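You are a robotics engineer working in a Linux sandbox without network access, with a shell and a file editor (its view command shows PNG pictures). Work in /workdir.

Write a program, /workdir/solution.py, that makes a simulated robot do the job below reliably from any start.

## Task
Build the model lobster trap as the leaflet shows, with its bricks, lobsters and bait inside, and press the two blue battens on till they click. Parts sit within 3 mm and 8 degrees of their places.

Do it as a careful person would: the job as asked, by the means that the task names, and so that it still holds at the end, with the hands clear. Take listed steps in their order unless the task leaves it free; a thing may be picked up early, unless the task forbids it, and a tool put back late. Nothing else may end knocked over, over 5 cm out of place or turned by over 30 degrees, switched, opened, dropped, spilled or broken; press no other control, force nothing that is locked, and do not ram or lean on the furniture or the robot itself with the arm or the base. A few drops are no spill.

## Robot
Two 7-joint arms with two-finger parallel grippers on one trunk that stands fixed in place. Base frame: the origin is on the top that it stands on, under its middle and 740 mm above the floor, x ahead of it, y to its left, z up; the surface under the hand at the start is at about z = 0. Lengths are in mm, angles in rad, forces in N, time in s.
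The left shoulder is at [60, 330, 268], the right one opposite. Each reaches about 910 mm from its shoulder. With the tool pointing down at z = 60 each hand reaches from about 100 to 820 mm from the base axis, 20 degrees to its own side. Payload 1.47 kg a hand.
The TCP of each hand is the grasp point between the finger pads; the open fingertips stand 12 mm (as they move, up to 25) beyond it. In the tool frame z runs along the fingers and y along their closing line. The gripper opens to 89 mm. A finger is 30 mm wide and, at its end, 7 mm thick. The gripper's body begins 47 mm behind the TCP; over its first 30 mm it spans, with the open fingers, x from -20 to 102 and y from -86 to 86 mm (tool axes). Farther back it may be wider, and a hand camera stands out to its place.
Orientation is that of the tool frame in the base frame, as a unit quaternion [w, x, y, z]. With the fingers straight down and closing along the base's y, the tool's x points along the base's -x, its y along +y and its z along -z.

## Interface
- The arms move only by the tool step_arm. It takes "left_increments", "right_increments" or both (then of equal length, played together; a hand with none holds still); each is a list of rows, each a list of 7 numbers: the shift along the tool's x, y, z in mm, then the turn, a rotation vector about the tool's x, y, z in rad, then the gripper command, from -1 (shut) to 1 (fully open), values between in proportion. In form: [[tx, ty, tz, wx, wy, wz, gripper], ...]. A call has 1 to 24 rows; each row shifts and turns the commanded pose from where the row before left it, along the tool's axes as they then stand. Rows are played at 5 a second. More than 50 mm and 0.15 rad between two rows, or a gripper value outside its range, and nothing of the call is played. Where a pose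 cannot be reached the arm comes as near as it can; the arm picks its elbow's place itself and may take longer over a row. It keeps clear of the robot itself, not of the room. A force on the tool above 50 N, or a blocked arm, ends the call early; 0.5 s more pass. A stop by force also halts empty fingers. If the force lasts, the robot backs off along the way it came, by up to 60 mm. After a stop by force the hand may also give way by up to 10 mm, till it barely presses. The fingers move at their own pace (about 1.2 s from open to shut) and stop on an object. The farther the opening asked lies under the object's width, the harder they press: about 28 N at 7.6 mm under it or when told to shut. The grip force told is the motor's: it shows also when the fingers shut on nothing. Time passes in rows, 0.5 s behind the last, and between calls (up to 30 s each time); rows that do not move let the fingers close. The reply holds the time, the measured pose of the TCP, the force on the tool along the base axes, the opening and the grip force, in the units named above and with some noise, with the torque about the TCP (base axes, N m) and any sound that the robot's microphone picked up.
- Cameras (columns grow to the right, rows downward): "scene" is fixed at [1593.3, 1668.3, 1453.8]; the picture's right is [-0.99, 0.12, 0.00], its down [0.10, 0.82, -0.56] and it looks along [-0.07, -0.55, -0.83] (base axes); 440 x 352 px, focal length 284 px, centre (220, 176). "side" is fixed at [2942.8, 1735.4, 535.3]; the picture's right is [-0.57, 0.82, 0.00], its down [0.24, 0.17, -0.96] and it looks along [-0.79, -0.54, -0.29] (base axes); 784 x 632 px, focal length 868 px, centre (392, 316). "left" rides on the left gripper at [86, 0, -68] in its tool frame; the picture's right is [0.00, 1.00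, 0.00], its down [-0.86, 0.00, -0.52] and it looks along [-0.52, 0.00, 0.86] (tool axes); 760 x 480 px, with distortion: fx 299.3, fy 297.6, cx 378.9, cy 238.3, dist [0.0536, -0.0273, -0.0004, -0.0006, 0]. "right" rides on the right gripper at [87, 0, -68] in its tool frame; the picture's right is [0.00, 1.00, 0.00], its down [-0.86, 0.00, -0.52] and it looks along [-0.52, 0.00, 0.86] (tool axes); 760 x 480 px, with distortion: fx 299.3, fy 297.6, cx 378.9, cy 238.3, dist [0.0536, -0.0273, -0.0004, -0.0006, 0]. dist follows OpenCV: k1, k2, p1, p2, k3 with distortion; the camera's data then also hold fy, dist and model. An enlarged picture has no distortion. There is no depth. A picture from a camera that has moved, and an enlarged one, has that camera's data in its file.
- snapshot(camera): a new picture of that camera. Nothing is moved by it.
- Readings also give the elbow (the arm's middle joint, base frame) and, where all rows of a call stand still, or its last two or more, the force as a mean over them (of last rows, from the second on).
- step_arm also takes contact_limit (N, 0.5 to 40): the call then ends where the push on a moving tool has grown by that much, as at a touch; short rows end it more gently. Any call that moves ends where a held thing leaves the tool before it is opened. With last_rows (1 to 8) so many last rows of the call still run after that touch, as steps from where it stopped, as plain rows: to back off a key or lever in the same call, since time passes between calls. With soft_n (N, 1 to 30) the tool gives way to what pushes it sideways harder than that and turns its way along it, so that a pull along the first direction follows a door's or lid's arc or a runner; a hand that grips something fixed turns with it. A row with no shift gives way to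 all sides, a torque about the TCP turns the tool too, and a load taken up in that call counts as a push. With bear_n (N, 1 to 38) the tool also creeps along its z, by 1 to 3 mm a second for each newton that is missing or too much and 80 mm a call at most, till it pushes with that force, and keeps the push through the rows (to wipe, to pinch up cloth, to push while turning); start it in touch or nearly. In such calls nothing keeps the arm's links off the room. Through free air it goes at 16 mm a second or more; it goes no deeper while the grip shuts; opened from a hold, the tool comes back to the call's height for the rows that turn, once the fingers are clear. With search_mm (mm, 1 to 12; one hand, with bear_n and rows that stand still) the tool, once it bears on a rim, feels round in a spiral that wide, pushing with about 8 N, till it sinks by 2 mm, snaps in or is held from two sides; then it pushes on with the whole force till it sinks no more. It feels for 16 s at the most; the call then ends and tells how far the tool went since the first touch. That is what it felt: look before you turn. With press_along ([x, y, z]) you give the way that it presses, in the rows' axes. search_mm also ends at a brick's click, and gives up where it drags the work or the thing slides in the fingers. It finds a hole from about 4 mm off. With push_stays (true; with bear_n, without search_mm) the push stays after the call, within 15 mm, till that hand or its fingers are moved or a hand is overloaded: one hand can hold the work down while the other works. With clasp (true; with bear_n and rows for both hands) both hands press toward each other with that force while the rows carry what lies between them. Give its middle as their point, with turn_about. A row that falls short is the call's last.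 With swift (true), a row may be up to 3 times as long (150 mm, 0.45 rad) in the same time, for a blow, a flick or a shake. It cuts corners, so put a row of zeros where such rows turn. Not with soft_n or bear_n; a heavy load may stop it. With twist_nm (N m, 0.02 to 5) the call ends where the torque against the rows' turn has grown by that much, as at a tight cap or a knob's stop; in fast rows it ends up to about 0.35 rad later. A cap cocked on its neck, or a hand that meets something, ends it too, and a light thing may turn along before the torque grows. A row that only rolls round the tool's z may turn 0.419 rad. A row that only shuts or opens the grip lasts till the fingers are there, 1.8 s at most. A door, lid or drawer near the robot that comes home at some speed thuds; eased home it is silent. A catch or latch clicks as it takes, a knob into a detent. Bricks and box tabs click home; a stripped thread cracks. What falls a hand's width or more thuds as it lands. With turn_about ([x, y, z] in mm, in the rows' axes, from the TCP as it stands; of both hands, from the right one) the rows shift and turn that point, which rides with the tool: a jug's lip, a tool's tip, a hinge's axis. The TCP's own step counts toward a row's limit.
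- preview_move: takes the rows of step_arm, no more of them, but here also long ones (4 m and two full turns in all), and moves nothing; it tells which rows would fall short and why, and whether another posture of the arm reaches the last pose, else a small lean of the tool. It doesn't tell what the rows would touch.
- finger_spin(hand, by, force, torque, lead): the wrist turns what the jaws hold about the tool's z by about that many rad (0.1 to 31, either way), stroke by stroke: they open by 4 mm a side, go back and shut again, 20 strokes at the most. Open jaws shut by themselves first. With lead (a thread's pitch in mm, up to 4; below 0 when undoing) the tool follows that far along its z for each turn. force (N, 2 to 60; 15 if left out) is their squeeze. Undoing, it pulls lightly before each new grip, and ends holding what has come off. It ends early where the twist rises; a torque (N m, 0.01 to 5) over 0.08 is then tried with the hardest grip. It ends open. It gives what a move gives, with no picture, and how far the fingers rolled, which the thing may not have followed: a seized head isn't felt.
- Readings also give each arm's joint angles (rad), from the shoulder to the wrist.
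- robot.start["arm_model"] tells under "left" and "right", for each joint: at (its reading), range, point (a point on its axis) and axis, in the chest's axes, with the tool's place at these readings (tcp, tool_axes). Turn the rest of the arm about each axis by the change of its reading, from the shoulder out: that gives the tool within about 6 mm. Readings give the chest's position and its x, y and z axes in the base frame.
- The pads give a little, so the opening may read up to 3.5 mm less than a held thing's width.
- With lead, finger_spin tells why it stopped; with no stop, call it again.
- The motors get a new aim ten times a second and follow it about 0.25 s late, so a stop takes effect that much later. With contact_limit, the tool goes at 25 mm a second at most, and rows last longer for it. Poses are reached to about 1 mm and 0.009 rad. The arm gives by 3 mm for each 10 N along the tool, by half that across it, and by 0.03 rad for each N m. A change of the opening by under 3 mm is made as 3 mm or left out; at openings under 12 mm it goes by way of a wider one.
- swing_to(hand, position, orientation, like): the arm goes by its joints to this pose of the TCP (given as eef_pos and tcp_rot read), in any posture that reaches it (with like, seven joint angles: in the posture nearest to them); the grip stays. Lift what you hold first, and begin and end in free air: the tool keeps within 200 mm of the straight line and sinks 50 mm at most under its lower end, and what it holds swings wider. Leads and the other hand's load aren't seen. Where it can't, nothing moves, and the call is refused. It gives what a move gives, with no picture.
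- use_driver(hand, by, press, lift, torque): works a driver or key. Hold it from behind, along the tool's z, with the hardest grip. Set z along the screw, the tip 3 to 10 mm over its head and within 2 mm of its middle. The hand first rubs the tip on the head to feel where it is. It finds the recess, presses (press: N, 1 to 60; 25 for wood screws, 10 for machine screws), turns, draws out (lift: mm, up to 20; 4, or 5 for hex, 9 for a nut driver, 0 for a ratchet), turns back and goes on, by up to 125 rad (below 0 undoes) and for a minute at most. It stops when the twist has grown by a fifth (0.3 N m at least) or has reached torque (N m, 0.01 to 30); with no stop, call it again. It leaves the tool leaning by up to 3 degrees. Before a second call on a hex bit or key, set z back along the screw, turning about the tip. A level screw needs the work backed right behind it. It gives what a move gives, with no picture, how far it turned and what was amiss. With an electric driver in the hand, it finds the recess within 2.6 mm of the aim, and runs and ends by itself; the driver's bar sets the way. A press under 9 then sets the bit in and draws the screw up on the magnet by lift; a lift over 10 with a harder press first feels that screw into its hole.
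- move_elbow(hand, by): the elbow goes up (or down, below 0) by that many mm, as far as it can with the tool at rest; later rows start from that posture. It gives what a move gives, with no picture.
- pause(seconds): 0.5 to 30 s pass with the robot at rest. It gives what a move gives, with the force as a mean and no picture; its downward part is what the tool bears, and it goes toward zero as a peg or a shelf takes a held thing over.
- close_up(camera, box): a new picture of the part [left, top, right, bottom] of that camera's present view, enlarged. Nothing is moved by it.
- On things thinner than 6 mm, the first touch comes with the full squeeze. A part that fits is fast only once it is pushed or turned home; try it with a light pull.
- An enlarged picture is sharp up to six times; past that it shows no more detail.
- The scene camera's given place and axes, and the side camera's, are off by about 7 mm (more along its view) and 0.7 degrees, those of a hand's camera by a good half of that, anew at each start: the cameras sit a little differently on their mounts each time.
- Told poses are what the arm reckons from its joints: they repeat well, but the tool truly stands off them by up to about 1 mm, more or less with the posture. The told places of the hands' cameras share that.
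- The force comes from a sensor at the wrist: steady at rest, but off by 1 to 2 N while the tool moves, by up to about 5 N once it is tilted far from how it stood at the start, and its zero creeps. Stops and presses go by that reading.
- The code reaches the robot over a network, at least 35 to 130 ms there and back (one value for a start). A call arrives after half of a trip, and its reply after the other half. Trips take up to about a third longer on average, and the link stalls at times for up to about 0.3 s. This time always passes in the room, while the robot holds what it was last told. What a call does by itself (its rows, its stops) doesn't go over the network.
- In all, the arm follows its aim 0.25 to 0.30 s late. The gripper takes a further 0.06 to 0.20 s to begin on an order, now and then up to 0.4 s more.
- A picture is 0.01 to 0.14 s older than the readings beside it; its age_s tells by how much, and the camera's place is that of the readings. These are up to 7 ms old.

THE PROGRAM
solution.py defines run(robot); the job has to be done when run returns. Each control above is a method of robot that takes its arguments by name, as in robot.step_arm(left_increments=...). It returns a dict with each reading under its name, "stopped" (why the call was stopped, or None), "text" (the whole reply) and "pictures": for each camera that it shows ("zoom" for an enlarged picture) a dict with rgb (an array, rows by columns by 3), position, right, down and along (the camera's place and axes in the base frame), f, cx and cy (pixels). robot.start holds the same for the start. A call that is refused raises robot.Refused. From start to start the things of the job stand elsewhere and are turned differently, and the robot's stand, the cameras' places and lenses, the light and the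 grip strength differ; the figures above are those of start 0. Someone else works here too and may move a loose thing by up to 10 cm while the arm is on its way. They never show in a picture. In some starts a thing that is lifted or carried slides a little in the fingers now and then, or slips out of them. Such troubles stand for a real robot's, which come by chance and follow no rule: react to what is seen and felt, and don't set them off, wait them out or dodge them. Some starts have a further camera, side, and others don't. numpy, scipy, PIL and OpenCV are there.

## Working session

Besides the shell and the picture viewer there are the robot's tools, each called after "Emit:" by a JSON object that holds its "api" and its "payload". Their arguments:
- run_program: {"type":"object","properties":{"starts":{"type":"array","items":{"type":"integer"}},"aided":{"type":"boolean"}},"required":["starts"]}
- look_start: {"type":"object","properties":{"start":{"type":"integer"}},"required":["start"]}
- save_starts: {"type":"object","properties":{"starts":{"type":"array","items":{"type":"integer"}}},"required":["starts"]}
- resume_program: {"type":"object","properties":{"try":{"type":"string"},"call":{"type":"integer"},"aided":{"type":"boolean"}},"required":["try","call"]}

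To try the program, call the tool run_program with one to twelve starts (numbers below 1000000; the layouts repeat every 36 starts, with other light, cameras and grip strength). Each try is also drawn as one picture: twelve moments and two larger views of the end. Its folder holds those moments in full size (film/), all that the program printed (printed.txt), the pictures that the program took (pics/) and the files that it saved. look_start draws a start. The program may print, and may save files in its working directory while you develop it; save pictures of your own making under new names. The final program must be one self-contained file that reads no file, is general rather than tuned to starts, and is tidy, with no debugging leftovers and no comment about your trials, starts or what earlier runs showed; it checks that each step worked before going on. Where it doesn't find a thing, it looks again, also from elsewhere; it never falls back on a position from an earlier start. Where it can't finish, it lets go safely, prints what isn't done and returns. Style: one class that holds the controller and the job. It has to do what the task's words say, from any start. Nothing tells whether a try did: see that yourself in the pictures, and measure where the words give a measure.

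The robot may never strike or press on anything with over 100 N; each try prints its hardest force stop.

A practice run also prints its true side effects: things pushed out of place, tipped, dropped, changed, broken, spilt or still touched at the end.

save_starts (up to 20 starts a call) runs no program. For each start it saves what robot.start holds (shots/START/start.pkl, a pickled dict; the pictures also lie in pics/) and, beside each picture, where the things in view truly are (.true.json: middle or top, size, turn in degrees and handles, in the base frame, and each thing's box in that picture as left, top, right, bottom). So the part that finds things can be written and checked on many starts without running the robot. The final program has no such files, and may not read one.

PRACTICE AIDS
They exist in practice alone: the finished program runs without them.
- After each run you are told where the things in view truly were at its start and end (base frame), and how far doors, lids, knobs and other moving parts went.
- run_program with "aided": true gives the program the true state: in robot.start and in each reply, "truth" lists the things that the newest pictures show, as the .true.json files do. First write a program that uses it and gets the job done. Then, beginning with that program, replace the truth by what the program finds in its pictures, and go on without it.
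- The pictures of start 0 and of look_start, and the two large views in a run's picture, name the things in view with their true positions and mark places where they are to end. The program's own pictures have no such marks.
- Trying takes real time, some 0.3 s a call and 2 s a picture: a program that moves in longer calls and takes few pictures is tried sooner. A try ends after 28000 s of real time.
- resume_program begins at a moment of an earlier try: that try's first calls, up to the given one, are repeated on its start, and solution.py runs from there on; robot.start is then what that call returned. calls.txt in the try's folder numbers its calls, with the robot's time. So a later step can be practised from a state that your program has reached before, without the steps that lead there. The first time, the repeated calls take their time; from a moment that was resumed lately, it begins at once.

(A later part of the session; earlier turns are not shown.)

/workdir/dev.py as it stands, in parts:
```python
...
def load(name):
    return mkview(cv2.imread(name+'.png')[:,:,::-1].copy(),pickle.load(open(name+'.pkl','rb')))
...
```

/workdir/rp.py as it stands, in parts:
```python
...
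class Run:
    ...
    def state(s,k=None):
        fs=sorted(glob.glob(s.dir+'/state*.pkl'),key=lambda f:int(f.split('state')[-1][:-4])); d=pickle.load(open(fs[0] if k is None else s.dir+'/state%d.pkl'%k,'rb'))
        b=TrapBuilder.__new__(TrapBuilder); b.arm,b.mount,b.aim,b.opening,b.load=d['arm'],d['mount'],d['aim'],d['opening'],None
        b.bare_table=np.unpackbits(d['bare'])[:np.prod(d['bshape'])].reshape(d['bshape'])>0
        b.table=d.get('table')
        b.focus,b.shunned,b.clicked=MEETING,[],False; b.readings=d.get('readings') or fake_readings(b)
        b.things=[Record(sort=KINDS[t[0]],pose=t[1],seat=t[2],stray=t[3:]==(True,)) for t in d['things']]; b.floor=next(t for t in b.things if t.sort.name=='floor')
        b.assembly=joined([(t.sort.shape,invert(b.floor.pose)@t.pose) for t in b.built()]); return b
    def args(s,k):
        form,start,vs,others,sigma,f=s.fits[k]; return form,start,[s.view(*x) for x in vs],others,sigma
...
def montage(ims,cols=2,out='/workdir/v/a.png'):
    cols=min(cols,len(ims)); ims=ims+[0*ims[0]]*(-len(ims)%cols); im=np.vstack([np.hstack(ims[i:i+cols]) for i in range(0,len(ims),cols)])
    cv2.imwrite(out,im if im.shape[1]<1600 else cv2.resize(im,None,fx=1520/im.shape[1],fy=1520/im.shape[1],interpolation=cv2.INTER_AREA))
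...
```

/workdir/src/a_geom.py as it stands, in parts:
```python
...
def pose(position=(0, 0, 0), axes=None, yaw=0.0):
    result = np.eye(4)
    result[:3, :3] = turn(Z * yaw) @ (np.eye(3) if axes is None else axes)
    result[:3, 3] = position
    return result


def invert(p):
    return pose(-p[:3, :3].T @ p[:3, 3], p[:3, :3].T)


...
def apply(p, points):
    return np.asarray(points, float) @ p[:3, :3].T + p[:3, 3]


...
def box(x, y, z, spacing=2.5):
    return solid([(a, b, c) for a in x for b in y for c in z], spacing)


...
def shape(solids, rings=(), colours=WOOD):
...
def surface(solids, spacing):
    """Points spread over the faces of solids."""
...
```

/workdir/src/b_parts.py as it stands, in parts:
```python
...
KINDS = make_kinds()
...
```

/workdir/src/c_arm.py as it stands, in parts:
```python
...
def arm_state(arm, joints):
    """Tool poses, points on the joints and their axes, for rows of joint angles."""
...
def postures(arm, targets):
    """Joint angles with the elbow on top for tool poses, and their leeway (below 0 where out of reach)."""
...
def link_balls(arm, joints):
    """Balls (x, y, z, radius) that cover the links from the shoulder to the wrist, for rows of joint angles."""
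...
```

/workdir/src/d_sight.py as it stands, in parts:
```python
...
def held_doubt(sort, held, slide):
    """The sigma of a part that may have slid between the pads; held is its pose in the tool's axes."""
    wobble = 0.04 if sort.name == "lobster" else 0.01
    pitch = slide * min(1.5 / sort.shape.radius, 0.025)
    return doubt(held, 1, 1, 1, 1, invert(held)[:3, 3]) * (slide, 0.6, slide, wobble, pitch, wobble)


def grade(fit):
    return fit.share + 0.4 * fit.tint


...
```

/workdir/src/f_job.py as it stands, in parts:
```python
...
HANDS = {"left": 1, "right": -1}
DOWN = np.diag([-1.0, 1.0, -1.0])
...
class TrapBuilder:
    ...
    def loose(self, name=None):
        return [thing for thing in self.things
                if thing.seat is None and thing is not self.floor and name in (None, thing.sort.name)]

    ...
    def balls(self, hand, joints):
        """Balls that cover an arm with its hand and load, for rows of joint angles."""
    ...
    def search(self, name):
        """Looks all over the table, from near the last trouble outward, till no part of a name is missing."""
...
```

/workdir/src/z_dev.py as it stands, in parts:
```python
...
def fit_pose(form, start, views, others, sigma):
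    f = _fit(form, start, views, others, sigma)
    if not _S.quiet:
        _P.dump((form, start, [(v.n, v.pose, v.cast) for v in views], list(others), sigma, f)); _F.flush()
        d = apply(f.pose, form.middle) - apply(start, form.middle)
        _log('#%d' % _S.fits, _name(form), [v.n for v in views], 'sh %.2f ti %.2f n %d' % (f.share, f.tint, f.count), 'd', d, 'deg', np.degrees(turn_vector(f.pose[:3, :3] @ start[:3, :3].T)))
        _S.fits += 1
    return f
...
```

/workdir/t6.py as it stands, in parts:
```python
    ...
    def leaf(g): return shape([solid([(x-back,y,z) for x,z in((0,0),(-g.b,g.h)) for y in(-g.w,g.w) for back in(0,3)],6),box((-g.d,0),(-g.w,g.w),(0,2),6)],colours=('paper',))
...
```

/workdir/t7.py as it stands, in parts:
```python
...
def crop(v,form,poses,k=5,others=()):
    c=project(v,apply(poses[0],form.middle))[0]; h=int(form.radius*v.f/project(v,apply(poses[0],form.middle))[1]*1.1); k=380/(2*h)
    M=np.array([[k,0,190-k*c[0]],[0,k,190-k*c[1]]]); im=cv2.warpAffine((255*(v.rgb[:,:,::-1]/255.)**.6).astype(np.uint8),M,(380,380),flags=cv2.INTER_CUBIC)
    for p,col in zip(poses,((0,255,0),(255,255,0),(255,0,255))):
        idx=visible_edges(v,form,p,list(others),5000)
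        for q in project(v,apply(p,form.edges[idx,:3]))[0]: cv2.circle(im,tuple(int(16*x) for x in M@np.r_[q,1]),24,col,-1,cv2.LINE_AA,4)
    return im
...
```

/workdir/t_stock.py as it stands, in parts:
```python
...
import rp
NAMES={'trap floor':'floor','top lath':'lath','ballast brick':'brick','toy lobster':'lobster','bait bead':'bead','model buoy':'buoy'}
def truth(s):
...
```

```bash
cd /workdir && cat > sm.sh <<'EOF'
#!/bin/bash
# sm.sh RUNPREFIX : setbacks and oddities per start
for d in runs/$1_start*; do echo "== $d $(tail -1 $d/log.txt | cut -c1-60) done $(grep -c DONE $d/log.txt) retries $(grep -c 'lower.*True' $d/log.txt)"; grep "SETBACK\|FORCED\|Error\|hand_over\|set_down\|leant\|stopped in.*force on the tool was\|blocked\|thud" $d/log.txt | sed 's/  */ /g' | cut -c1-${2:-150} | head -${3:-12}; done
EOF
chmod +x sm.sh; ./sm.sh 014
```

```text
== runs/014_start0 448 848 81 1688  END rss 321 done 17 retries 0
181 393 55 707 SETBACK the side panel slipped out of the fingers
== runs/014_start2 467 888 96 1797  END rss 570 done 17 retries 0
165 379 59 711 > step r 10 [655.6 -83.2 232.8] e [-1.6 -0.8 1.2] F [-0.6 -0.1 0.1] g 88.8 q3 0.67 q7 -2.25 the right upper arm leant on something, up 
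166 380 59 714 > move r 0 13.74111813725574 [655.3 -82.7 233.8] e [-1. -0.4 0.3] F [-0.6 -0.4 0.1] g 88.8 q3 0.34 q7 -2.34 the right upper arm leant o
== runs/014_start22 453 808 83 1764  END rss 313 done 17 retries 2
== runs/014_start23 262 539 57 1030  END rss 313 done 3 retries 4
164 348 52 671 SETBACK the brick doesn't go into its seat
173 367 52 708 SETBACK swing_to was refused: it found no way there; nothing moved
182 383 53 741 SETBACK swing_to was refused: it found no way there; nothing moved
191 400 53 773 SETBACK swing_to was refused: it found no way there; nothing moved
200 416 54 808 SETBACK swing_to was refused: it found no way there; nothing moved
209 433 54 840 SETBACK swing_to was refused: it found no way there; nothing moved
218 449 54 875 SETBACK swing_to was refused: it found no way there; nothing moved
227 466 55 905 SETBACK swing_to was refused: it found no way there; nothing moved
236 482 55 936 SETBACK swing_to was refused: it found no way there; nothing moved
245 499 56 967 SETBACK swing_to was refused: it found no way there; nothing moved
247 501 56 971 set_down [358.98 127.87 35.99]
== runs/014_start3 491 1062 150 1931  END rss 607 done 15 retries 0
38 105 14 158 > step r 9 [665.7 -91. 293.3] e [-0.2 -0.6 0.3] F [0.1 0.4 0.8] g 88.8 q3 0.49 q7 -1.29 the right upper arm leant on something, up to 9 
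154 378 58 688 set_down [492.5 145. 18. ]
173 435 63 776 SETBACK the brick isn't where it was
367 801 98 1484 > step r 20 8 [ 732. -169.8 68.9] e [ 0.1 -0.7 -0.5] F [0.3 0.3 0.2] g 28.4 q3 0.16 q7 1.13 the right upper arm leant on something, up
369 802 98 1488 > step r 2 8 [ 730.9 -169.6 62.4] e [-0.8 0.1 -0. ] F [0. 0.2 0. ] g 28.4 q3 0.16 q7 1.14 the right upper arm leant on something, up t
370 803 98 1490 > step r 3 8 [ 731.2 -170.8 53.5] e [ 0.3 0.7 -1.1] F [ 0.1 0.2 -0.2] g 28.4 q3 0.16 q7 1.13 the right upper arm leant on something, u
371 805 98 1493 > step r 1 [ 732.2 -171.2 53.1] e [ 1.3 0.2 -0.7] F [0.1 0.2 0.1] g 18.1 q3 0.15 q7 1.13 the right upper arm leant on something, up to
372 808 98 1499 > step r 11 [ 731.4 -171.2 166.7] e [0.7 0.8 0.4] F [ 0.1 0.3 -0.2] g 18.1 q3 0.15 q7 1.11 the right upper arm leant on something, up 
392 842 100 1574 > step r 2 8 [ 750.7 -122.7 66.2] e [ 0.2 -0.1 -0.5] F [-0.9 -0.6 -1.7] g 28.4 q3 0.05 q7 1.62 the right upper arm leant on something
393 843 100 1577 > step r 5 8 [ 751.3 -123.5 52. ] e [ 1.5 -0.1 -0.8] F [-1. -0.4 -1.9] g 28.4 q3 0.05 q7 1.63 the right upper arm leant on something,
394 845 100 1580 > step r 1 [ 751.5 -123.8 51.9] e [ 1.8 -0. -0.5] F [-0.8 -0.7 -1.7] g 18.1 q3 0.05 q7 1.63 the right upper arm leant on something, u
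395 848 100 1586 > step r 11 [ 750.7 -123. 168. ] e [-0.1 0.1 0.4] F [-1. -0.4 -2. ] g 18.1 q3 0.11 q7 1.52 the right upper arm leant on something, up
== runs/014_start5 522 1009 89 1979  END rss 321 done 17 retries 0
118 281 49 509 SETBACK the brick isn't where it was
181 404 57 724 SETBACK the side panel slipped out of the fingers
337 682 74 1260 SETBACK the lath slipped out of the fingers
420 828 83 1551 set_down [402.5 535. 15. ]
== runs/014_start7 570 1152 117 2310  END rss 499 done 17 retries 2
56 169 43 321 > step l 16 [483.5 -1.9 168.1] e [ 0.2 0.5 -1.2] F [-0.1 0.4 -0.2] g 0.0 q3 0.11 q7 -1.23 heard: thud | stopped in row 14 (left hand): t
56 169 43 321 SETBACK the bead slipped out of the fingers
75 220 53 396 set_down [309.9 570.1 12. ]
100 283 58 495 set_down [309.9 570.1 12. ]
221 530 84 956 set_down [274.92 570. 30.63]
397 861 101 1613 > step r 11 [ 581.5 -243.7 166.9] e [-0.2 0.8 0.2] F [ 0.7 -0.3 0.3] g 0.0 q3 -0.16 q7 1.68 heard: thud | stopped in row 11 (right ha
397 861 101 1613 SETBACK the lath slipped out of the fingers
476 995 109 1909 > step l 24 [517.4 258.6 189.7] e [193.7 75.6 1. ] F [-0.3 0. -0.2] g 0.0 q3 0.00 q7 0.64 heard: thud | stopped in row 12 (left hand)
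476 995 109 1909 SETBACK the buoy slipped out of the fingers
== runs/014_start8 546 1172 98 2296  END rss 520 done 17 retries 0
189 430 57 811 SETBACK the side panel slipped out of the fingers
230 508 61 949 SETBACK the end frame slipped out of the fingers
419 866 87 1723 SETBACK the batten isn't where it was
446 948 89 1831 SETBACK the batten slipped out of the fingers
504 1094 95 2126 SETBACK the batten isn't where it was
== runs/014_start9 254 536 89 1039  END rss 586 done 4 retries 3
164 354 55 714 SETBACK the brick doesn't go into its seat
171 368 55 741 SETBACK swing_to was refused: it found no way there; nothing moved
178 378 56 764 SETBACK swing_to was refused: it found no way there; nothing moved
185 387 56 783 SETBACK swing_to was refused: it found no way there; nothing moved
192 397 56 802 SETBACK swing_to was refused: it found no way there; nothing moved
199 407 57 822 SETBACK swing_to was refused: it found no way there; nothing moved
206 417 57 839 SETBACK swing_to was refused: it found no way there; nothing moved
213 426 57 858 SETBACK swing_to was refused: it found no way there; nothing moved
220 436 57 876 SETBACK swing_to was refused: it found no way there; nothing moved
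227 446 58 894 SETBACK swing_to was refused: it found no way there; nothing moved
229 448 58 898 set_down [512.99 212.72 17.79]
```

```bash
cd /workdir && grep -h "leant" runs/014_start*/log.txt | sed 's/  */ /g' | cut -c1-260 | awk 'NR<=4 || NR==9'; grep -h "leaflet" runs/014_start{2,3}/log.txt | cut -c1-150;  awk '$1>=160 && $1<=168' runs/014_start2/log.txt | cut -c1-160
```

```text
165 379 59 711 > step r 10 [655.6 -83.2 232.8] e [-1.6 -0.8 1.2] F [-0.6 -0.1 0.1] g 88.8 q3 0.67 q7 -2.25 the right upper arm leant on something, up to 10 N
166 380 59 714 > move r 0 13.74111813725574 [655.3 -82.7 233.8] e [-1. -0.4 0.3] F [-0.6 -0.4 0.1] g 88.8 q3 0.34 q7 -2.34 the right upper arm leant on something, up to 11 N
38 105 14 158 > step r 9 [665.7 -91. 293.3] e [-0.2 -0.6 0.3] F [0.1 0.4 0.8] g 88.8 q3 0.49 q7 -1.29 the right upper arm leant on something, up to 9 N
367 801 98 1484 > step r 20 8 [ 732. -169.8 68.9] e [ 0.1 -0.7 -0.5] F [0.3 0.3 0.2] g 28.4 q3 0.16 q7 1.13 the right upper arm leant on something, up to 19 N
392 842 100 1574 > step r 2 8 [ 750.7 -122.7 66.2] e [ 0.2 -0.1 -0.5] F [-0.9 -0.6 -1.7] g 28.4 q3 0.05 q7 1.62 the right upper arm leant on something, up to 5 N
22 52 8 87   locate #1 leaflet [0, 1, 2, 3, 4, 5, 6, 7] 0.86/0.52[183. -42. 136.]
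181 411 64 771      #88 leaflet [64, 65, 66] sh 0.24 ti 0.64 n 749 d [-0.6   1.99 -0.  ] deg [ 0.04  0.04 -0.2 ]
181 411 66 773      locate #89 leaflet [64, 65, 66] 0.58/0.54[209. -53. 135.] 0.31/0.61[ 210. -116.  135.]
181 411 69 776      locate #91 leaflet [64, 65, 66] 0.58/0.54[209. -53. 135.] 0.31/0.61[ 210. -116.  135.]
22 53 9 84   locate #1 leaflet [0, 1, 2, 3, 4, 5, 6, 7] 0.73/0.51[ 292. -310.  135.]
414 876 101 1641      #203 leaflet [144, 145, 146] sh 0.27 ti 0.68 n 621 d [-2.33 -1.79  0.01] deg [-0.04  0.09  0.71]
414 876 103 1642      locate #204 leaflet [144, 145, 146] 0.64/0.54[ 302. -297.  135.] 0.35/0.64[ 301. -299.  135.]
484 1044 141 1899      #221 leaflet [172, 173, 174] sh 0.86 ti 0.67 n 581 d [ 0.15 -1.39  0.8 ] deg [0.27 0.1  0.  ]
484 1044 141 1899      #222 leaflet [172, 173, 174] sh 0.86 ti 0.68 n 581 d [0.28 0.43 0.08] deg [ 0.06  0.07 -0.02]
160 360 54 680       park left False
161 365 54 686        > step l 21  [380.7 519.8 380.6] e [-0.2  0.7 -0.6] F [ 0.5  0.6 -0.2] g 60.8 q3 -0.62 q7 1.28 
162 366 54 688        > move l 0 11.012007653324531 [380.7 519.8 380.5] e [-0.2  0.7 -0.5] F [ 0.5  0.5 -0.3] g 60.8 q3 -0.46 q7 1.20 
163 371 54 693       > step r 21  [488.8 -89.2 257.2] e [-0.5  0.8  0. ] F [-0.4 -0.1  0. ] g 88.8 q3 0.83 q7 -1.95 
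164 371 54 695      #82 floor [58, 59, 60] sh 0.85 ti 0.63 n 1369 d [ 0.51 -1.65  0.15] deg [-0.01 -0.06  0.  ]
164 371 55 697      locate #83 side panel [58, 59, 60] 0.23/0.89[ 731. -100.   52.] 0.10/0.11[ 612. -314.   52.]
164 371 59 703      fallen #84 side panel [58, 59, 60] 0.31/0.90[ 731. -110.   45.] 0.21/0.91[ 741. -271.   41.] 0.27/0.74[ 726. -264.    6.]
164 371 59 703      review [ 731.42 -110.     44.94] 185.5 4 0.7749999999999999
164 371 59 703       inspect [ 731.42 -110.     20.  ] 185.5 4
165 379 59 711        > step r 10  [655.6 -83.2 232.8] e [-1.6 -0.8  1.2] F [-0.6 -0.1  0.1] g 88.8 q3 0.67 q7 -2.25 the right upper arm leant on something, up 
166 380 59 714        > move r 0 13.74111813725574 [655.3 -82.7 233.8] e [-1.  -0.4  0.3] F [-0.6 -0.4  0.1] g 88.8 q3 0.34 q7 -2.34 the right upper arm leant o
168 386 59 724        > step r 24  [ 676.9 -143.8  234.3] e [-25.   30.3  -4. ] F [-0.7 -0.4 -0.1] g 88.8 q3 -0.16 q7 0.46 
```

View /workdir/runs/014_start3/film.png

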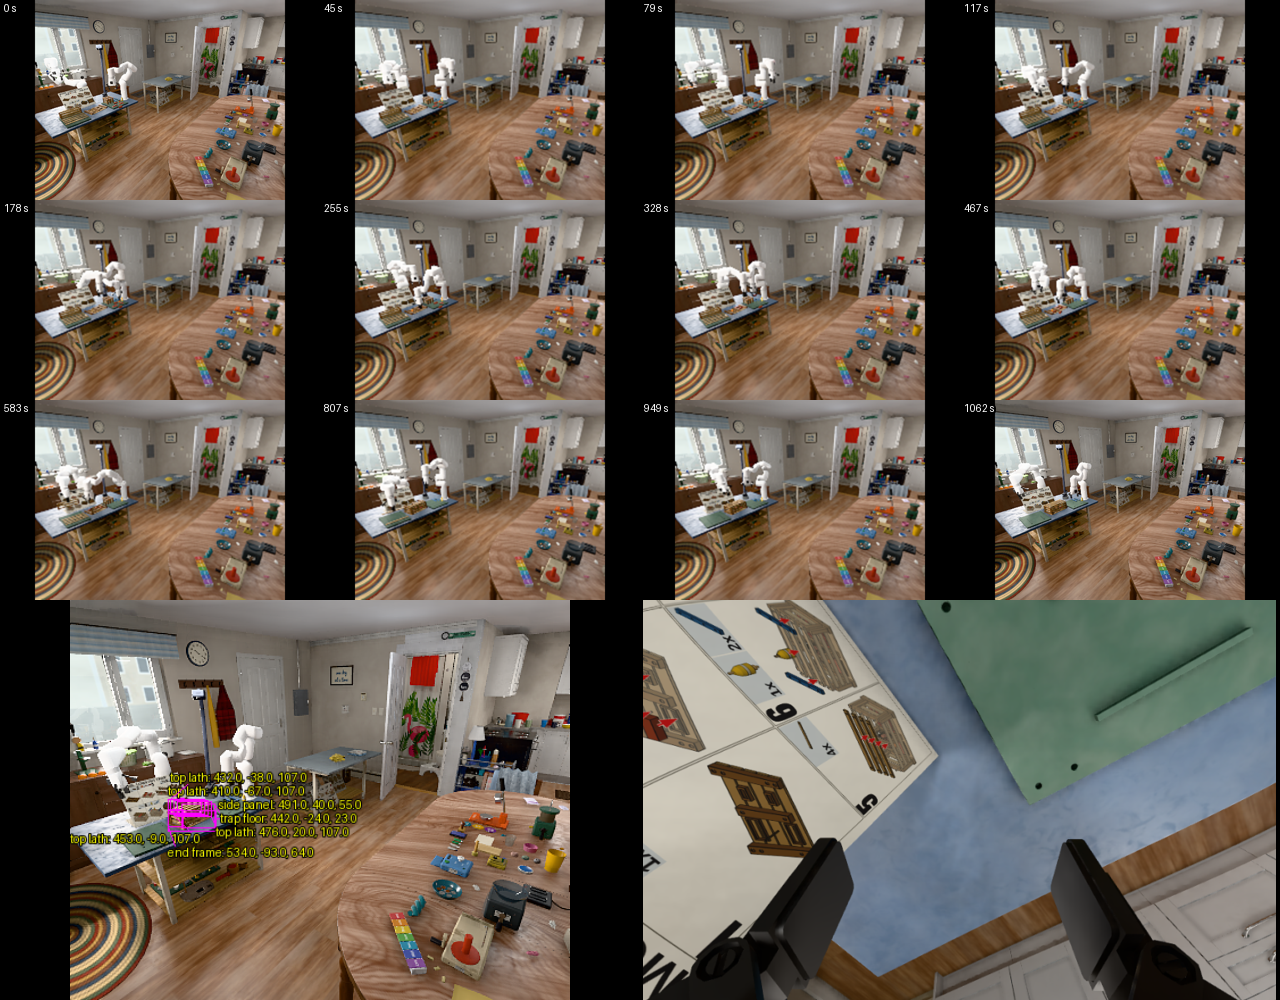

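```bash
cd /workdir && cat > t13.py <<'EOF'
from rp import *
import re
def solve(arm,tcp,zaxis,q3,q7):
    # joints for a TCP place with given q3 (tool's z as given)
    def f(v):
        q=np.array([v[0],v[1],q3,v[2],v[3],v[4],q7]); T=arm_state(arm,q[None])[0][0]
        return np.r_[(T[:3,3]-tcp)/100,T[:3,2]-zaxis]
    q0=postures(arm,pose(tcp,DOWN)[None])[0][0]
    v=least_squares(f,q0[[0,1,3,4,5]]).x
    return np.array([v[0],v[1],q3,v[2],v[3],v[4],q7])
R=Run('014_start3'); b=R.state(); arm=b.arm['right']; leaf=b.loose('leaflet')[0]
print(arm.points,arm.axes,arm.at,leaf.pose)
pts=apply(leaf.pose,surface(leaf.sort.shape.solids,4))
for line in open(R.dir+'/log.txt'):
    m=re.search(r'^(\d+) .*> step r \d+ \d* ?\[([^\]]*)\].*q3 (\S+) q7 (\S+)(.*)',line)
    if m and 300<int(m[1])<440:
        tcp=np.array(m[2].split(),float)
        if tcp[0]>640 and tcp[2]<180:
            q=solve(arm,tcp,-Z,float(m[3]),float(m[4])); balls=link_balls(arm,q[None])[0]
            d=np.linalg.norm(balls[:,None,:3]-pts,axis=2).min(1)
            print(m[1],tcp,q,d[:9].round(),m[5][-22:])
EOF
python t13.py | cut -c1-200 | head -60
```

```text
[[  59.93 -329.81  267.7 ]
 [  59.93 -329.81  267.7 ]
 [  19.98 -610.1   343.2 ]
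 [  48.18 -602.41  386.8 ]
 [ 237.79 -541.15  676.  ]
 [ 237.79 -541.15  676.  ]
 [ 300.5  -498.16  579.  ]] [[ 0.    0.    1.  ]
 [-0.99  0.14  0.  ]
 [-0.14 -0.96  0.26]
 [-0.83  0.25  0.49]
 [ 0.55  0.38  0.74]
 [-0.57  0.82 -0.  ]
 [ 0.   -0.   -1.  ]] [ 1.43 -1.31 -0.54  1.82 -0.83  2.41 -2.54] [[   0.64   -0.76    0.    354.05]
 [   0.76    0.64    0.   -236.09]
 [  -0.      0.      1.      0.15]
 [   0.      0.      0.      1.  ]]
324 [ 695.9 -202.1  164.6] [ 0.09  0.69  0.17  1.26 -0.12  1.21  1.1 ] [ 91. 103. 136. 178. 225. 199. 233. 270. 276.]  
327 [ 697.5 -200.4   67.9] [ 0.09  0.8   0.15  1.36 -0.13  1.    1.11] [ 86.  92. 121. 161. 206. 180. 210. 243. 247.]  
329 [ 696.9 -201.    63.2] [ 0.09  0.8   0.15  1.36 -0.13  0.99  1.09] [ 86.  92. 121. 161. 205. 179. 208. 241. 245.]  
330 [ 697.6 -200.2   52.2] [ 0.08  0.82  0.17  1.36 -0.15  0.97  1.13] [ 86.  90. 118. 157. 201. 174. 204. 236. 241.]  
331 [ 697.6 -200.2   52.2] [ 0.08  0.82  0.17  1.36 -0.15  0.97  1.13] [ 86.  90. 118. 157. 201. 174. 204. 236. 241.]  
332 [ 697.1 -200.1  166.9] [ 0.08  0.69  0.18  1.24 -0.12  1.22  1.1 ] [ 91. 103. 135. 177. 224. 198. 233. 270. 276.]  
345 [ 664.5 -230.8  165.1] [ 0.02  0.54  0.18  1.49 -0.1   1.12  1.05] [ 99. 118. 155. 200. 248. 223. 249. 279. 274.]  
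347 [ 662.6 -231.8   68.4] [ 0.04  0.65  0.15  1.6  -0.12  0.9   1.08] [ 94. 108. 141. 183. 230. 203. 222. 247. 238.]  
349 [ 662.6 -231.1   63. ] [ 0.04  0.66  0.15  1.6  -0.12  0.89  1.07] [ 94. 107. 140. 182. 228. 201. 221. 245. 237.]  
350 [ 663.2 -232.1   51.4] [ 0.04  0.68  0.15  1.6  -0.12  0.87  1.07] [ 93. 105. 137. 179. 225. 197. 216. 240. 232.]  
351 [ 663.1 -232.1   51.5] [ 0.04  0.68  0.15  1.6  -0.12  0.87  1.07] [ 93. 105. 137. 179. 225. 197. 216. 240. 232.]  
352 [ 662.8 -231.6  167. ] [ 0.05  0.53  0.15  1.5  -0.08  1.12  1.05] [ 99. 119. 156. 201. 250. 225. 251. 281. 276.]  
365 [ 730.9 -169.9  164.3] [ 0.15  0.91  0.18  0.88 -0.14  1.36  1.12] [ 80.  79. 105. 144. 188. 166. 209. 252. 275.]  
367 [ 732.  -169.8   68.9] [ 0.15  0.98  0.16  1.03 -0.15  1.14  1.13] [ 77.  72.  95. 133. 176. 154. 194. 235. 254.]  something, up to 19 N
369 [ 730.9 -169.6   62.4] [ 0.15  0.98  0.16  1.05 -0.15  1.12  1.14] [ 77.  71.  95. 133. 176. 154. 193. 234. 253.]  something, up to 18 N
370 [ 731.2 -170.8   53.5] [ 0.14  0.99  0.16  1.05 -0.15  1.11  1.13] [ 77.  70.  93. 131. 174. 152. 191. 231. 251.]  something, up to 22 N
371 [ 732.2 -171.2   53.1] [ 0.15  1.    0.15  1.04 -0.14  1.11  1.13] [ 76.  69.  93. 130. 173. 152. 191. 232. 251.]  something, up to 29 N
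372 [ 731.4 -171.2  166.7] [ 0.16  0.91  0.15  0.87 -0.12  1.37  1.11] [ 80.  79. 105. 144. 189. 166. 210. 254. 276.]  something, up to 28 N
386 [ 712.4 -113.   167. ] [ 0.23  0.89  0.19  0.9  -0.15  1.36  1.18] [ 78.  78. 107. 148. 195. 175. 220. 265. 290.]  
387 [ 750.1 -123.2  167.9] [ 0.27  1.17  0.1   0.4  -0.09  1.53  1.51] [ 66.  46.  70. 112. 158. 146. 189. 234. 272.]  
390 [ 750.5 -123.8   70.8] [ 0.27  1.22  0.06  0.57 -0.06  1.35  1.62] [ 64.  40.  63. 105. 152. 140. 185. 230. 263.]  
392 [ 750.7 -122.7   66.2] [ 0.28  1.24  0.05  0.56 -0.05  1.34  1.62] [ 64.  39.  62. 105. 152. 140. 184. 229. 262.] n something, up to 5 N
393 [ 751.3 -123.5   52. ] [ 0.28  1.25  0.05  0.58 -0.05  1.31  1.63] [ 63.  38.  60. 103. 150. 138. 183. 228. 260.]  something, up to 16 N
394 [ 751.5 -123.8   51.9] [ 0.27  1.25  0.05  0.58 -0.05  1.32  1.63] [ 63.  37.  60. 103. 150. 138. 182. 227. 260.]  something, up to 15 N
395 [ 750.7 -123.   168. ] [ 0.27  1.17  0.11  0.4  -0.1   1.53  1.52] [ 66.  46.  69. 111. 158. 146. 189. 233. 272.]  something, up to 17 N
```

```bash
cd /workdir && n=$(grep -n "fit_in brick" runs/014_start9/log.txt | sed -n 2p | cut -d: -f1); sed -n "$n,+75p" runs/014_start9/log.txt | sed 's/  */ /g' | cut -c1-170
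```

```text
125 295 52 582 fit_in brick [-57.4 53. 5. ]
125 295 52 582 fetch brick [-57.4 53. 5. ]
125 295 52 582 search brick
125 295 53 583 plan left 1.21 56 66 [513.38 214.34 8.84] z [-0. 0. -1.] to [452.93 8.72 14. ] z [ 0. -0. -1.] True
125 295 53 583 pick True
126 301 53 588 > step l 17 [513.5 213.6 160. ] e [ 0.7 -0.1 0.6] F [-0.2 -0.2 0.1] g 66.0 q3 -0.05 q7 -1.35 
126 301 53 588 watch right brick [452.93 8.72 23. ] [ 0. 0. -12.61]
127 301 53 589 #69 brick [47] sh 0.94 ti 0.91 n 100 d [-0.04 -0.79 -0.07] deg [ 0.01 -0. -0.23]
128 306 53 595 > step l 23 8 [513.5 214.1 47.3] e [-0.6 -0.1 -0. ] F [0. 0. 0.4] g 66.0 q3 -0.03 q7 -1.38 
129 306 53 597 #70 brick [48] sh 0.83 ti 0.90 n 73 d [-0.04 -0.59 -0.09] deg [-0.03 0. 0.08]
130 308 53 598 > step l 2 8 [513.2 212.9 41.6] e [ 0.1 0.1 -0.4] F [0.5 0.1 0.1] g 66.0 q3 -0.03 q7 -1.37 
131 309 53 599 > step l 4 8 [512.9 212.7 30.2] e [0.3 0.4 0.1] F [ 0.3 -0.1 0.4] g 66.0 q3 -0.03 q7 -1.36 
132 311 53 602 > step l 1 [512.9 212.7 30.4] e [ 0.3 0.4 -0.1] F [ 0.4 -0.2 0.3] g 55.9 q3 -0.03 q7 -1.36 
133 314 53 608 > step l 12 [512.9 212.9 171.7] e [ 0.1 0.4 -1.1] F [ 0.5 -0.2 -0.8] g 55.9 q3 -0.02 q7 -1.35 
133 314 53 608 insert
134 318 53 616 > step l 17 [452.1 8.6 170. ] e [-0.8 0.1 0.6] F [ 0. -0.1 -0.4] g 55.9 q3 0.12 q7 0.69 
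136 318 54 619 #71 floor [50] sh 0.81 ti 0.71 n 953 d [ 0.25 -0.24 -0.2 ] deg [ 0.16 -0.06 0.03]
136 318 54 619 #72 floor [49] sh 0.84 ti 0.64 n 1004 d [-0.4 -0.05 -0.14] deg [-0.05 -0.01 -0.05]
136 318 54 619 #73 brick [49, 50] sh 0.55 ti 0.77 n 102 d [-0.83 -0.08 -0.19] deg [-0.07 0.85 -0.03]
136 318 54 619 #74 brick [49, 50] sh 0.81 ti 0.76 n 102 d [-2.27 -0. -1.93] deg [-0.04 0.53 -0.03]
137 324 54 631 > step l 24 8 [454.9 8.2 50.3] e [0.1 0.2 0.7] F [ 0.1 -0.2 -0.6] g 55.9 q3 0.04 q7 0.71 
139 324 54 635 #75 floor [51, 52] sh 0.77 ti 0.64 n 1085 d [-0.03 0.25 -0.08] deg [ 0.05 -0.07 -0.03]
139 324 54 635 #76 brick [51, 52] sh 0.59 ti 0.77 n 120 d [ 0.27 0.01 -0.4 ] deg [-0.02 0.13 -0.03]
139 324 54 635 #77 brick [51, 52] sh 0.69 ti 0.77 n 118 d [-1.31 0.07 -1.42] deg [-0.01 2.5 -0.05]
139 324 54 635 lower [454.93 8.61 38.4 ] False
140 326 54 638 > step l 2 8 [454.7 9.3 45.9] e [-0.3 -0.7 1. ] F [ 0.2 0.1 -0.6] g 55.9 q3 0.02 q7 0.73 
141 328 54 642 > step l 4 6 [456. 8.4 41.7] e [ 1.3 0.2 -4.7] F [ 0.5 -0.2 0.3] g 55.9 q3 0.01 q7 0.76 stopped in row 4 (left hand): TOUCH
142 330 54 648 > step l 12 12 [455.1 7.9 41.6] e [ 1.1 0.6 -17.2] F [-0.5 0.4 1.4] g 55.9 q3 0.01 q7 0.76 stopped in row 6 (left hand): TOUCH
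143 331 54 651 > step l 2 [454.9 9. 46.3] e [-0.2 -1.1 0.3] F [ 0.2 -0.4 -0.5] g 55.9 q3 0.01 q7 0.76 
144 332 54 653 > step l 2 8 [455.7 7.6 52.8] e [ 0.8 1. -0.4] F [ 0.2 -0.3 -0.3] g 55.9 q3 0.02 q7 0.73 
146 332 54 657 #78 floor [53, 54] sh 0.80 ti 0.65 n 1074 d [ 0.03 -0.05 -0. ] deg [ 0.01 -0.04 -0.02]
146 332 54 657 #79 brick [53, 54] sh 0.70 ti 0.75 n 121 d [ 0.04 0.03 -0.16] deg [ 0.04 -0.43 0.04]
146 332 54 657 #80 brick [53, 54] sh 0.64 ti 0.74 n 119 d [1.37 0.03 2.05] deg [0.02 0.44 0. ]
146 332 54 657 lower [455.08 8.55 38.49] True
147 334 54 659 > step l 3 8 [455. 9.8 47.3] e [-0.1 -1.3 -0.3] F [ 0.2 -0.1 -0.7] g 55.9 q3 0.01 q7 0.75 
148 335 54 664 > step l 5 6 [455.4 7.8 41.6] e [ 0.5 0.7 -4.6] F [-0.5 -0.2 0.2] g 55.9 q3 0.02 q7 0.75 stopped in row 5 (left hand): TOUCH
149 337 54 670 > step l 12 12 [455.3 8.3 41.6] e [ 1.1 0.2 -17.1] F [ 0.4 -0.3 0.3] g 55.9 q3 0.02 q7 0.75 stopped in row 5 (left hand): TOUCH
150 338 54 673 > step l 2 [454.5 8.6 46.2] e [-0.8 -0.3 0.4] F [ 0.4 -0.4 -0.5] g 55.9 q3 0.02 q7 0.74 
151 339 54 675 > step l 2 8 [455.6 8. 52.8] e [ 0.5 0.5 -0.3] F [ 0.2 -0.2 -0.6] g 55.9 q3 0.02 q7 0.73 
153 339 54 678 #81 floor [55, 56] sh 0.81 ti 0.65 n 1088 d [-0.04 -0.3 0.09] deg [-0.03 -0.03 0.02]
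153 339 54 678 #82 brick [55, 56] sh 0.69 ti 0.73 n 121 d [-0.03 0. -0.13] deg [ 0. -0.16 0.01]
153 339 55 678 #83 brick [55, 56] sh 0.69 ti 0.73 n 121 d [-0.3 0. -0.43] deg [-0.01 -0.39 0. ]
153 339 55 678 lower [455.16 8.24 38.7 ] True
154 341 55 682 > step l 3 8 [454.9 8.8 47.5] e [-0.2 -0.6 -0.3] F [ 0.1 0. -0.3] g 55.9 q3 0.03 q7 0.73 
155 343 55 686 > step l 5 6 [455.5 7.8 41.9] e [ 0.6 0.4 -4.7] F [ 0.4 -0.2 -0.4] g 55.9 q3 0.02 q7 0.75 stopped in row 5 (left hand): TOUCH
156 345 55 693 > step l 12 12 [455.5 7.6 41.9] e [ 1.1 0.6 -17.2] F [ 0.5 -0.2 0.2] g 55.9 q3 0.02 q7 0.75 stopped in row 5 (left hand): TOUCH
157 346 55 697 > step l 2 [454.8 8.4 46.3] e [-0.7 -0.8 0.6] F [ 0.2 0.1 -0.3] g 55.9 q3 0.02 q7 0.74 
158 347 55 699 > step l 2 8 [455.3 8.2 53.6] e [ 0.2 0. -0.9] F [-0.1 -0.2 -0.5] g 55.9 q3 0.02 q7 0.73 
160 347 55 701 #84 floor [57, 58] sh 0.79 ti 0.65 n 1091 d [0.08 0.04 0.05] deg [-0. -0.01 0.02]
160 347 55 701 #85 brick [57, 58] sh 0.71 ti 0.74 n 120 d [-0.5 0.03 -0.01] deg [0.03 0.26 0.02]
160 347 55 702 #86 brick [57, 58] sh 0.65 ti 0.73 n 120 d [-0.42 0.05 0.46] deg [ 0.02 1.07 -0.03]
160 347 55 702 lower [455.63 8.24 38.77] True
161 349 55 704 > step l 3 8 [456.2 8.4 47. ] e [ 0.6 -0.2 0.3] F [ 0.3 0.3 -0.5] g 55.9 q3 0.03 q7 0.73 
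162 351 55 707 > step l 4 6 [455.3 7.8 41.7] e [-0.1 0.4 -4.4] F [0.1 0.1 0.2] g 55.9 q3 0.02 q7 0.75 stopped in row 4 (left hand): TOUCH
163 352 55 711 > step l 12 12 [455.7 7.7 41.6] e [ 0.9 0.5 -16.8] F [ 0.1 -0.4 -0.3] g 55.9 q3 0.02 q7 0.75 stopped in row 6 (left hand): TOUCH
164 354 55 714 > step l 2 [455.5 7.9 46.1] e [-0.2 -0.2 0.5] F [ 0.1 -0.3 -0.8] g 55.9 q3 0.02 q7 0.75 
164 354 55 714 SETBACK the brick doesn't go into its seat
164 354 55 714 recover
165 355 55 717 > step r 2 [ 585.9 -156.3 165.4] e [0. 0. 0.] F [0.1 0.1 0. ] g 88.8 q3 -0.29 q7 1.33 
166 358 55 722 > step l 12 [456.2 8.4 175.1] e [ 0.6 -0.6 -0.4] F [ 0.2 -0.4 -0.6] g 55.9 q3 0.04 q7 0.72 
167 362 55 729 > step l 17 [512.9 209.2 173.6] e [ 0.6 -0.2 1. ] F [ 0.2 -0.1 -0.8] g 55.9 q3 -0.08 q7 -1.40 
167 362 55 729 review [506.43 65.66 23. ]
167 362 55 729 inspect [506.43 65.66 20. ] 200 3
168 365 55 733 > step r 10 [523.6 -27.5 257. ] e [ 0.6 -0.7 0.4] F [ 0.2 -0.1 -0.1] g 88.8 q3 -0.26 q7 2.01 
170 368 55 741 > step r 10 [523.3 -27.2 344.7] e [ 0.4 -0.5 -0.3] F [ 0.3 -0.2 -0.2] g 88.8 q3 -0.26 q7 1.98 
170 368 55 741 swing right [578.49 126.12 344.37]
171 368 55 741 SETBACK swing_to was refused: it found no way there; nothing moved
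171 368 55 741 recover
172 369 55 744 > step r 2 [523.3 -27.1 344.6] e [-0.1 -0. 0.1] F [0.3 0. 0. ] g 88.8 q3 -0.26 q7 1.98 
173 370 55 746 > step l 2 [513.1 209. 174.4] e [ 0.1 -0.1 0.1] F [ 0.1 -0.1 -0.8] g 55.9 q3 -0.08 q7 -1.40 
174 372 55 750 > step l 6 [512.7 210.2 174.7] e [-0.4 0. -0.1] F [ 0.1 -0.2 -0.3] g 55.9 q3 -0.09 q7 -1.40 
174 372 55 750 review [506.43 65.66 23. ]
174 372 55 750 inspect [506.43 65.66 20. ] 200 3
175 374 55 754 > step r 8 [522.5 -27.5 257.3] e [0.5 0.3 0.1] F [ 0.4 -0.3 0.1] g 88.8 q3 -0.24 q7 2.01 
177 378 56 763 > step r 10 [522.2 -27. 344.2] e [-0.1 0.6 0.2] F [0.6 0. 0. ] g 88.8 q3 -0.24 q7 1.99 
177 378 56 763 swing right [578.49 126.12 344.37]
```

```bash
cd /workdir && cat t7.py | head -20; cat > cr.py <<'EOF'
"cr.py RUN k.. : crops of logged fits (start in red, fit in green)"
from t7 import *
R=Run(sys.argv[1]); ims=[]
for k in map(int,sys.argv[2:]):
    form,start,vs,others,sigma=R.args(k)
    for v in vs[:3]: ims.append(crop(v,form,[R.fits[k][5].pose,start],others))
montage(ims,4 if len(ims)>3 else 3)
EOF
```

```text
from rp import *
R=Run('011_start0')
def crop(v,form,poses,k=5,others=()):
    c=project(v,apply(poses[0],form.middle))[0]; h=int(form.radius*v.f/project(v,apply(poses[0],form.middle))[1]*1.1); k=380/(2*h)
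    M=np.array([[k,0,190-k*c[0]],[0,k,190-k*c[1]]]); im=cv2.warpAffine((255*(v.rgb[:,:,::-1]/255.)**.6).astype(np.uint8),M,(380,380),flags=cv2.INTER_CUBIC)
    for p,col in zip(poses,((0,255,0),(255,255,0),(255,0,255))):
        idx=visible_edges(v,form,p,list(others),5000)
        for q in project(v,apply(p,form.edges[idx,:3]))[0]: cv2.circle(im,tuple(int(16*x) for x in M@np.r_[q,1]),24,col,-1,cv2.LINE_AA,4)
    return im
if __name__=='__main__':
    ims=[]
    for k in (0,1,4,6):
        form,start,vs,others,sigma=R.args(k); f=R.fits[k][5]
        for v in vs: ims.append(crop(v,form,[f.pose,start]))
    montage(ims,3)
```

```bash
cd /workdir && sed -i "/^R=Run('011_start0')/d; s/def crop(v,form,poses,k=5,others=())/def crop(v,form,poses,others=())/" t7.py && python cr.py 014_start9 74 77 80 86
```

```text
(no output)
```

View /workdir/v/a.png

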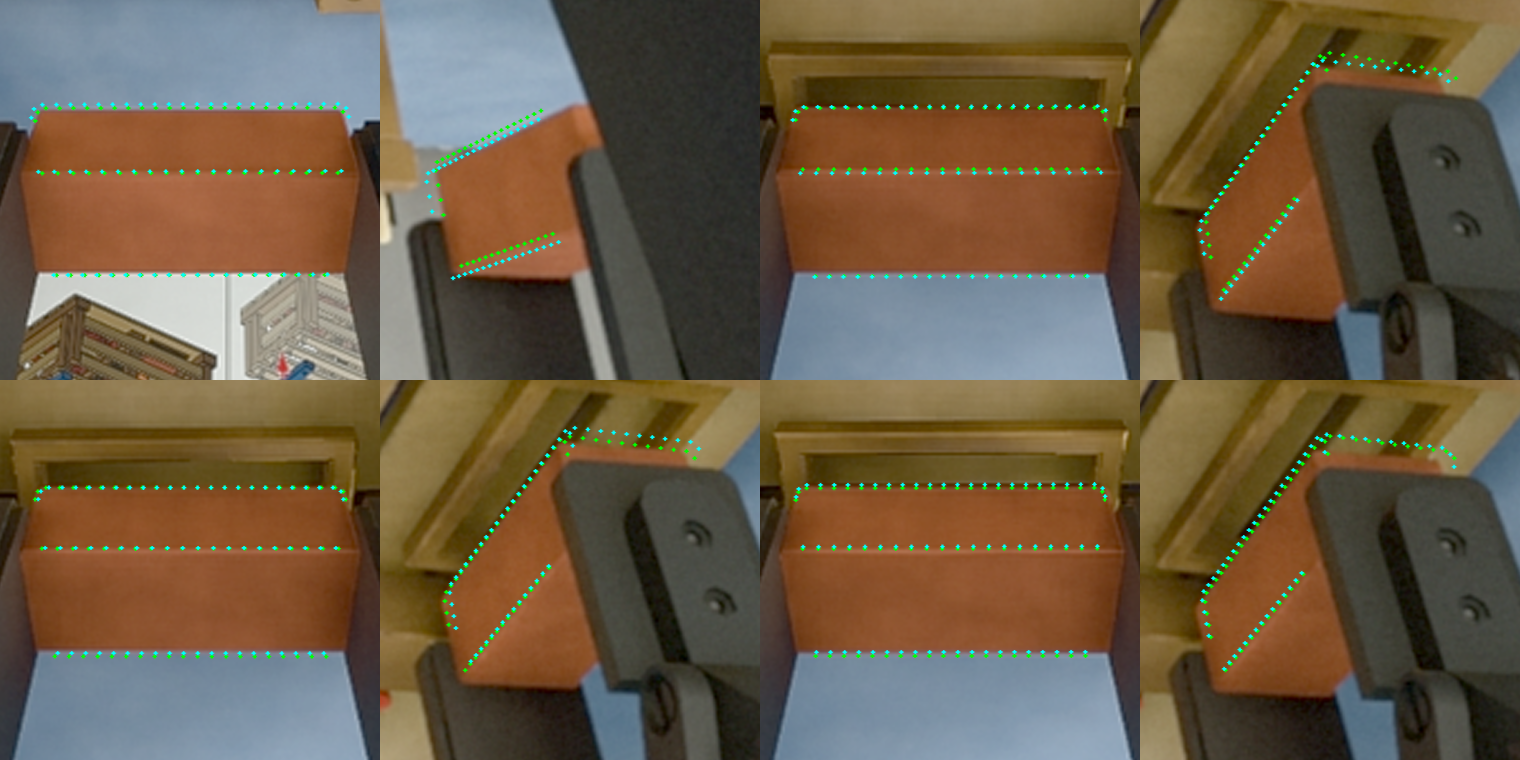

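```bash
cd /workdir && python - <<'EOF'
import pickle
t=pickle.load(open('runs/014_start9/truth51.pkl','rb')); print(t[:2] if isinstance(t,list) else t)
EOF
cat > acc.py <<'EOF'
"acc.py RUNPREFIX : true slide of carried parts in the tool frame, and errors of the last in-hand fit relative to the trap"
from rp import *
import re,collections
NAMES={'bead':'bait bead','lobster':'toy lobster','brick':'ballast brick','lath':'top lath','buoy':'model buoy'}
def true_mid(R,ns,name,near):
    best=None
    for n in ns:
        try: tr=pickle.load(open(R.dir+'/truth%d.pkl'%n,'rb'))
        except FileNotFoundError: continue
        for t in tr:
            if t['name']==NAMES.get(name,name) and 'middle' in t:
                m=np.array(t['middle'],float)
                if best is None or np.linalg.norm(m-near)<np.linalg.norm(best-near): best=m
    return best if best is not None and np.linalg.norm(best-near)<20 else None
if __name__=='__main__':
  out=collections.defaultdict(list)
  for d in sorted(glob.glob('runs/%s_start*'%sys.argv[1])):
    R=Run(d[5:]); L=open(d+'/log.txt').read().split('\n'); first=None
    for i,l in enumerate(L):
        m=re.search(r' plan (\w+) \S+ (\d+)',l)
        if m: hand,width=m[1],m[2]
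        if l.endswith(' insert'): first=None; 
        m=re.search(r'#(\d+) ([a-z ]+) \[(\d+), (\d+)\] sh',l)
        if m and m[2] not in('floor','trap'):
            k=int(m[1]); form,start,vs,others,sigma,f=R.fits[k]; tool=R.meta[int(m[3])].blockers[list(HANDS).index(hand)][1]
            if first is None: first=invert(tool)@start
            last=(m[2],k,tool,(int(m[3]),int(m[4])),form)
        if re.search(r' lower .*False',l):
            name,k,tool,ns,form=last; goal=np.array(re.search(r'\[(.*)\]',l)[1].split(),float)
            cands=[R.fits[j][5] for j in (k-2,k-1,k) if R.fits[j][0] is form]; best=cands[0]
            for c in cands[1:]:
                if grade(c)>grade(best)+0.04: best=c
            mid=apply(best.pose,form.middle); t=true_mid(R,ns,name,mid)
            if t is not None:
                out[name+width].append(np.r_[apply(invert(tool),t)-apply(first,form.middle),(mid-t)@tool[:3,:3],int(d.split('start')[1]),k])
  for n,v in out.items():
    v=np.array(v); med=np.median(v,0); print(n,len(v),'slide med',med[:3],'err med',med[3:6],'sd',v[:,3:6].std(0))
    for r in v:
        if np.abs(r[:6]-med[:6]).max()>1.8: print('    ',r[:3].round(1),r[3:6].round(1),r[6:])
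EOF
python acc.py 014
```

```text
[{'name': 'trap floor', 'centre': [506.0, 66.0, 23.0], 'size': [258.0, 180.0, 46.0], 'yaw': 90.0, 'tilt': 0, 'foot_top_z': [0.0, 46.0]}, {'name': 'side panel', 'centre': [428.0, -235.0, 52.0], 'size': [244.0, 11.0, 92.0], 'yaw': 90.0, 'tilt': 0, 'foot_top_z': [6.0, 98.0]}]
```

```bash
cd /workdir && sed -i "s/'middle' in t/'centre' in t/; s/t\['middle'\]/t['centre']/" acc.py && python acc.py 014
```

```text
bead24 9 slide med [-0.39  0.32 -0.11] err med [ 0.34 -0.38  0.67] sd [0.44 0.51 0.49]
lobster21 18 slide med [-0.21  0.03 -0.17] err med [-0.08 -0.17  0.76] sd [0.72 0.46 0.32]
     [-1.3  0.1  2.7] [ 1.6 -0.4  1.2] [ 7. 68.]
     [0.8 0.5 2.9] [-0.1 -0.5  0.8] [ 8. 53.]
brick56 13 slide med [-0.16  0.15 -0.35] err med [-0.88 -0.19  1.6 ] sd [0.84 0.75 0.92]
     [-0.3  1.7  4.2] [ 0.2 -1.4  1.5] [ 8. 65.]
     [-2.1 -0.3 -0.3] [-1.8  0.2  4.3] [ 9. 65.]
     [-2.   0.4 -0.3] [-1.6 -0.4  3.7] [ 9. 77.]
side panel5 14 slide med [-0.48 -0.24 -0.46] err med [0.03 0.21 1.04] sd [0.91 1.17 0.63]
     [-1.8  0.9  3.8] [ 0.7 -0.1  2.3] [ 0. 89.]
     [ 0.2 -0.7 -0.1] [-1.8  0.6  0.6] [  2. 100.]
     [-0.1  0.7 -0.5] [ 0.5 -2.2  1.2] [  3. 102.]
     [ 0.3 -1.   7. ] [-0.3  0.9  0.8] [  5. 110.]
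     [-1.2 -0.9 -0.8] [1.2 2.8 1.3] [  8. 107.]
end frame16 14 slide med [ 0.21 -0.21 -0.55] err med [ 0.03 -0.12  0.67] sd [0.76 0.72 0.5 ]
     [ 1.3 -0.5 -0.7] [-1.9 -0.1  0.8] [ 22. 121.]
     [ 0.1 -0.9  4.7] [ 0.4  0.1 -0.1] [  7. 135.]
     [ 2.3 -0.8 -0.3] [-1.9  1.6  0.9] [  8. 128.]
net frame16 7 slide med [-0.48 -0.39 -0.89] err med [0.08 0.06 0.98] sd [0.46 0.7  0.32]
lath18 28 slide med [ 0.18 -0.04 -0.85] err med [-0.23  0.06  1.02] sd [0.97 0.8  0.63]
     [ 0.7 -1.  -0.5] [-1.7  1.9  2.6] [  0. 156.]
     [ 2.2 -0.3 -1.5] [-2.1  1.3  2.2] [  0. 168.]
     [ 0.9 -1.3  2.2] [-1.7  2.   1.2] [  0. 192.]
     [-1.4 -0.3 -1. ] [ 1.7 -0.1  1.2] [  2. 160.]
     [ 2.7  0.3 -1.2] [-1.1  0.7  1.6] [  8. 164.]
buoy30 6 slide med [-0.55  0.15 -1.27] err med [ 0.5  -0.33  1.56] sd [1.09 0.42 0.62]
     [ 1.7  0.1 -1.8] [-1.2 -0.2  2.1] [  2. 208.]
     [-1.9  0.4  0.7] [ 1.6 -0.5  0.4] [  8. 212.]
brick24 4 slide med [-0.4  -0.22 -0.12] err med [-0.33 -0.24  0.9 ] sd [0.85 0.2  0.62]
     [-0.2 -0.2 -2. ] [-0.6 -0.5  1.7] [ 7. 99.]
```

```bash
cd /workdir && cat > t14.py <<'EOF'
from acc import *
cases=[]
for d in sorted(glob.glob('runs/014_start*')):
    R=Run(d[5:]); L=open(d+'/log.txt').read().split('\n'); n=0
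    for i,l in enumerate(L):
        m=re.search(r' plan (\w+) \S+ (\d+)',l)
        if m: hand,width=m[1],m[2]
        if l.endswith(' insert'): first=None
        m=re.search(r'#(\d+) brick \[(\d+), (\d+)\] sh',l)
        if m:
            k=int(m[1]); tool=R.meta[int(m[2])].blockers[list(HANDS).index(hand)][1]
            if first is None: first=invert(tool)@R.fits[k][1]
            last=(k,tool,(int(m[2]),int(m[3])))
        if re.search(r' lower .*False',l) and 'brick' in L[i-1]:
            k,tool,ns=last; form,start,vs,others,sigma=R.args(k); t=true_mid(R,ns,'brick',apply(start,form.middle))
            cases.append((width,tool,first,vs,others,t))
sort=KINDS['brick']
for s in (0,0.2,0.35,0.5,0.65):
    form=shape([box((-28+s,28-s),(-12+s,12-s),(s,18-s))],colours=("brick","lobster")); res=[]
    for width,tool,first,vs,others,t in cases:
        f=fit_pose(form,tool@first,vs,others,held_doubt(sort,first,4)); res.append(np.r_[(apply(f.pose,form.middle)-t)@tool[:3,:3],f.share])
    res=np.array(res); print(s,res.mean(0),res.std(0),np.abs(res[:,0]).max().round(2))
EOF
python t14.py
```

```text
0 [-0.3  -0.2   1.36  0.68] [0.9  0.67 0.69 0.07] 2.35
0.2 [-0.2  -0.24  1.27  0.79] [0.68 0.68 0.56 0.06] 1.22
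0.35 [-0.1  -0.2   1.08  0.8 ] [0.65 0.68 0.61 0.08] 1.31
0.5 [ 0.13 -0.17  0.88  0.77] [0.94 0.68 0.8  0.09] 2.39
0.65 [ 0.37 -0.12  0.45  0.7 ] [1.36 0.68 1.15 0.11] 3.29
```

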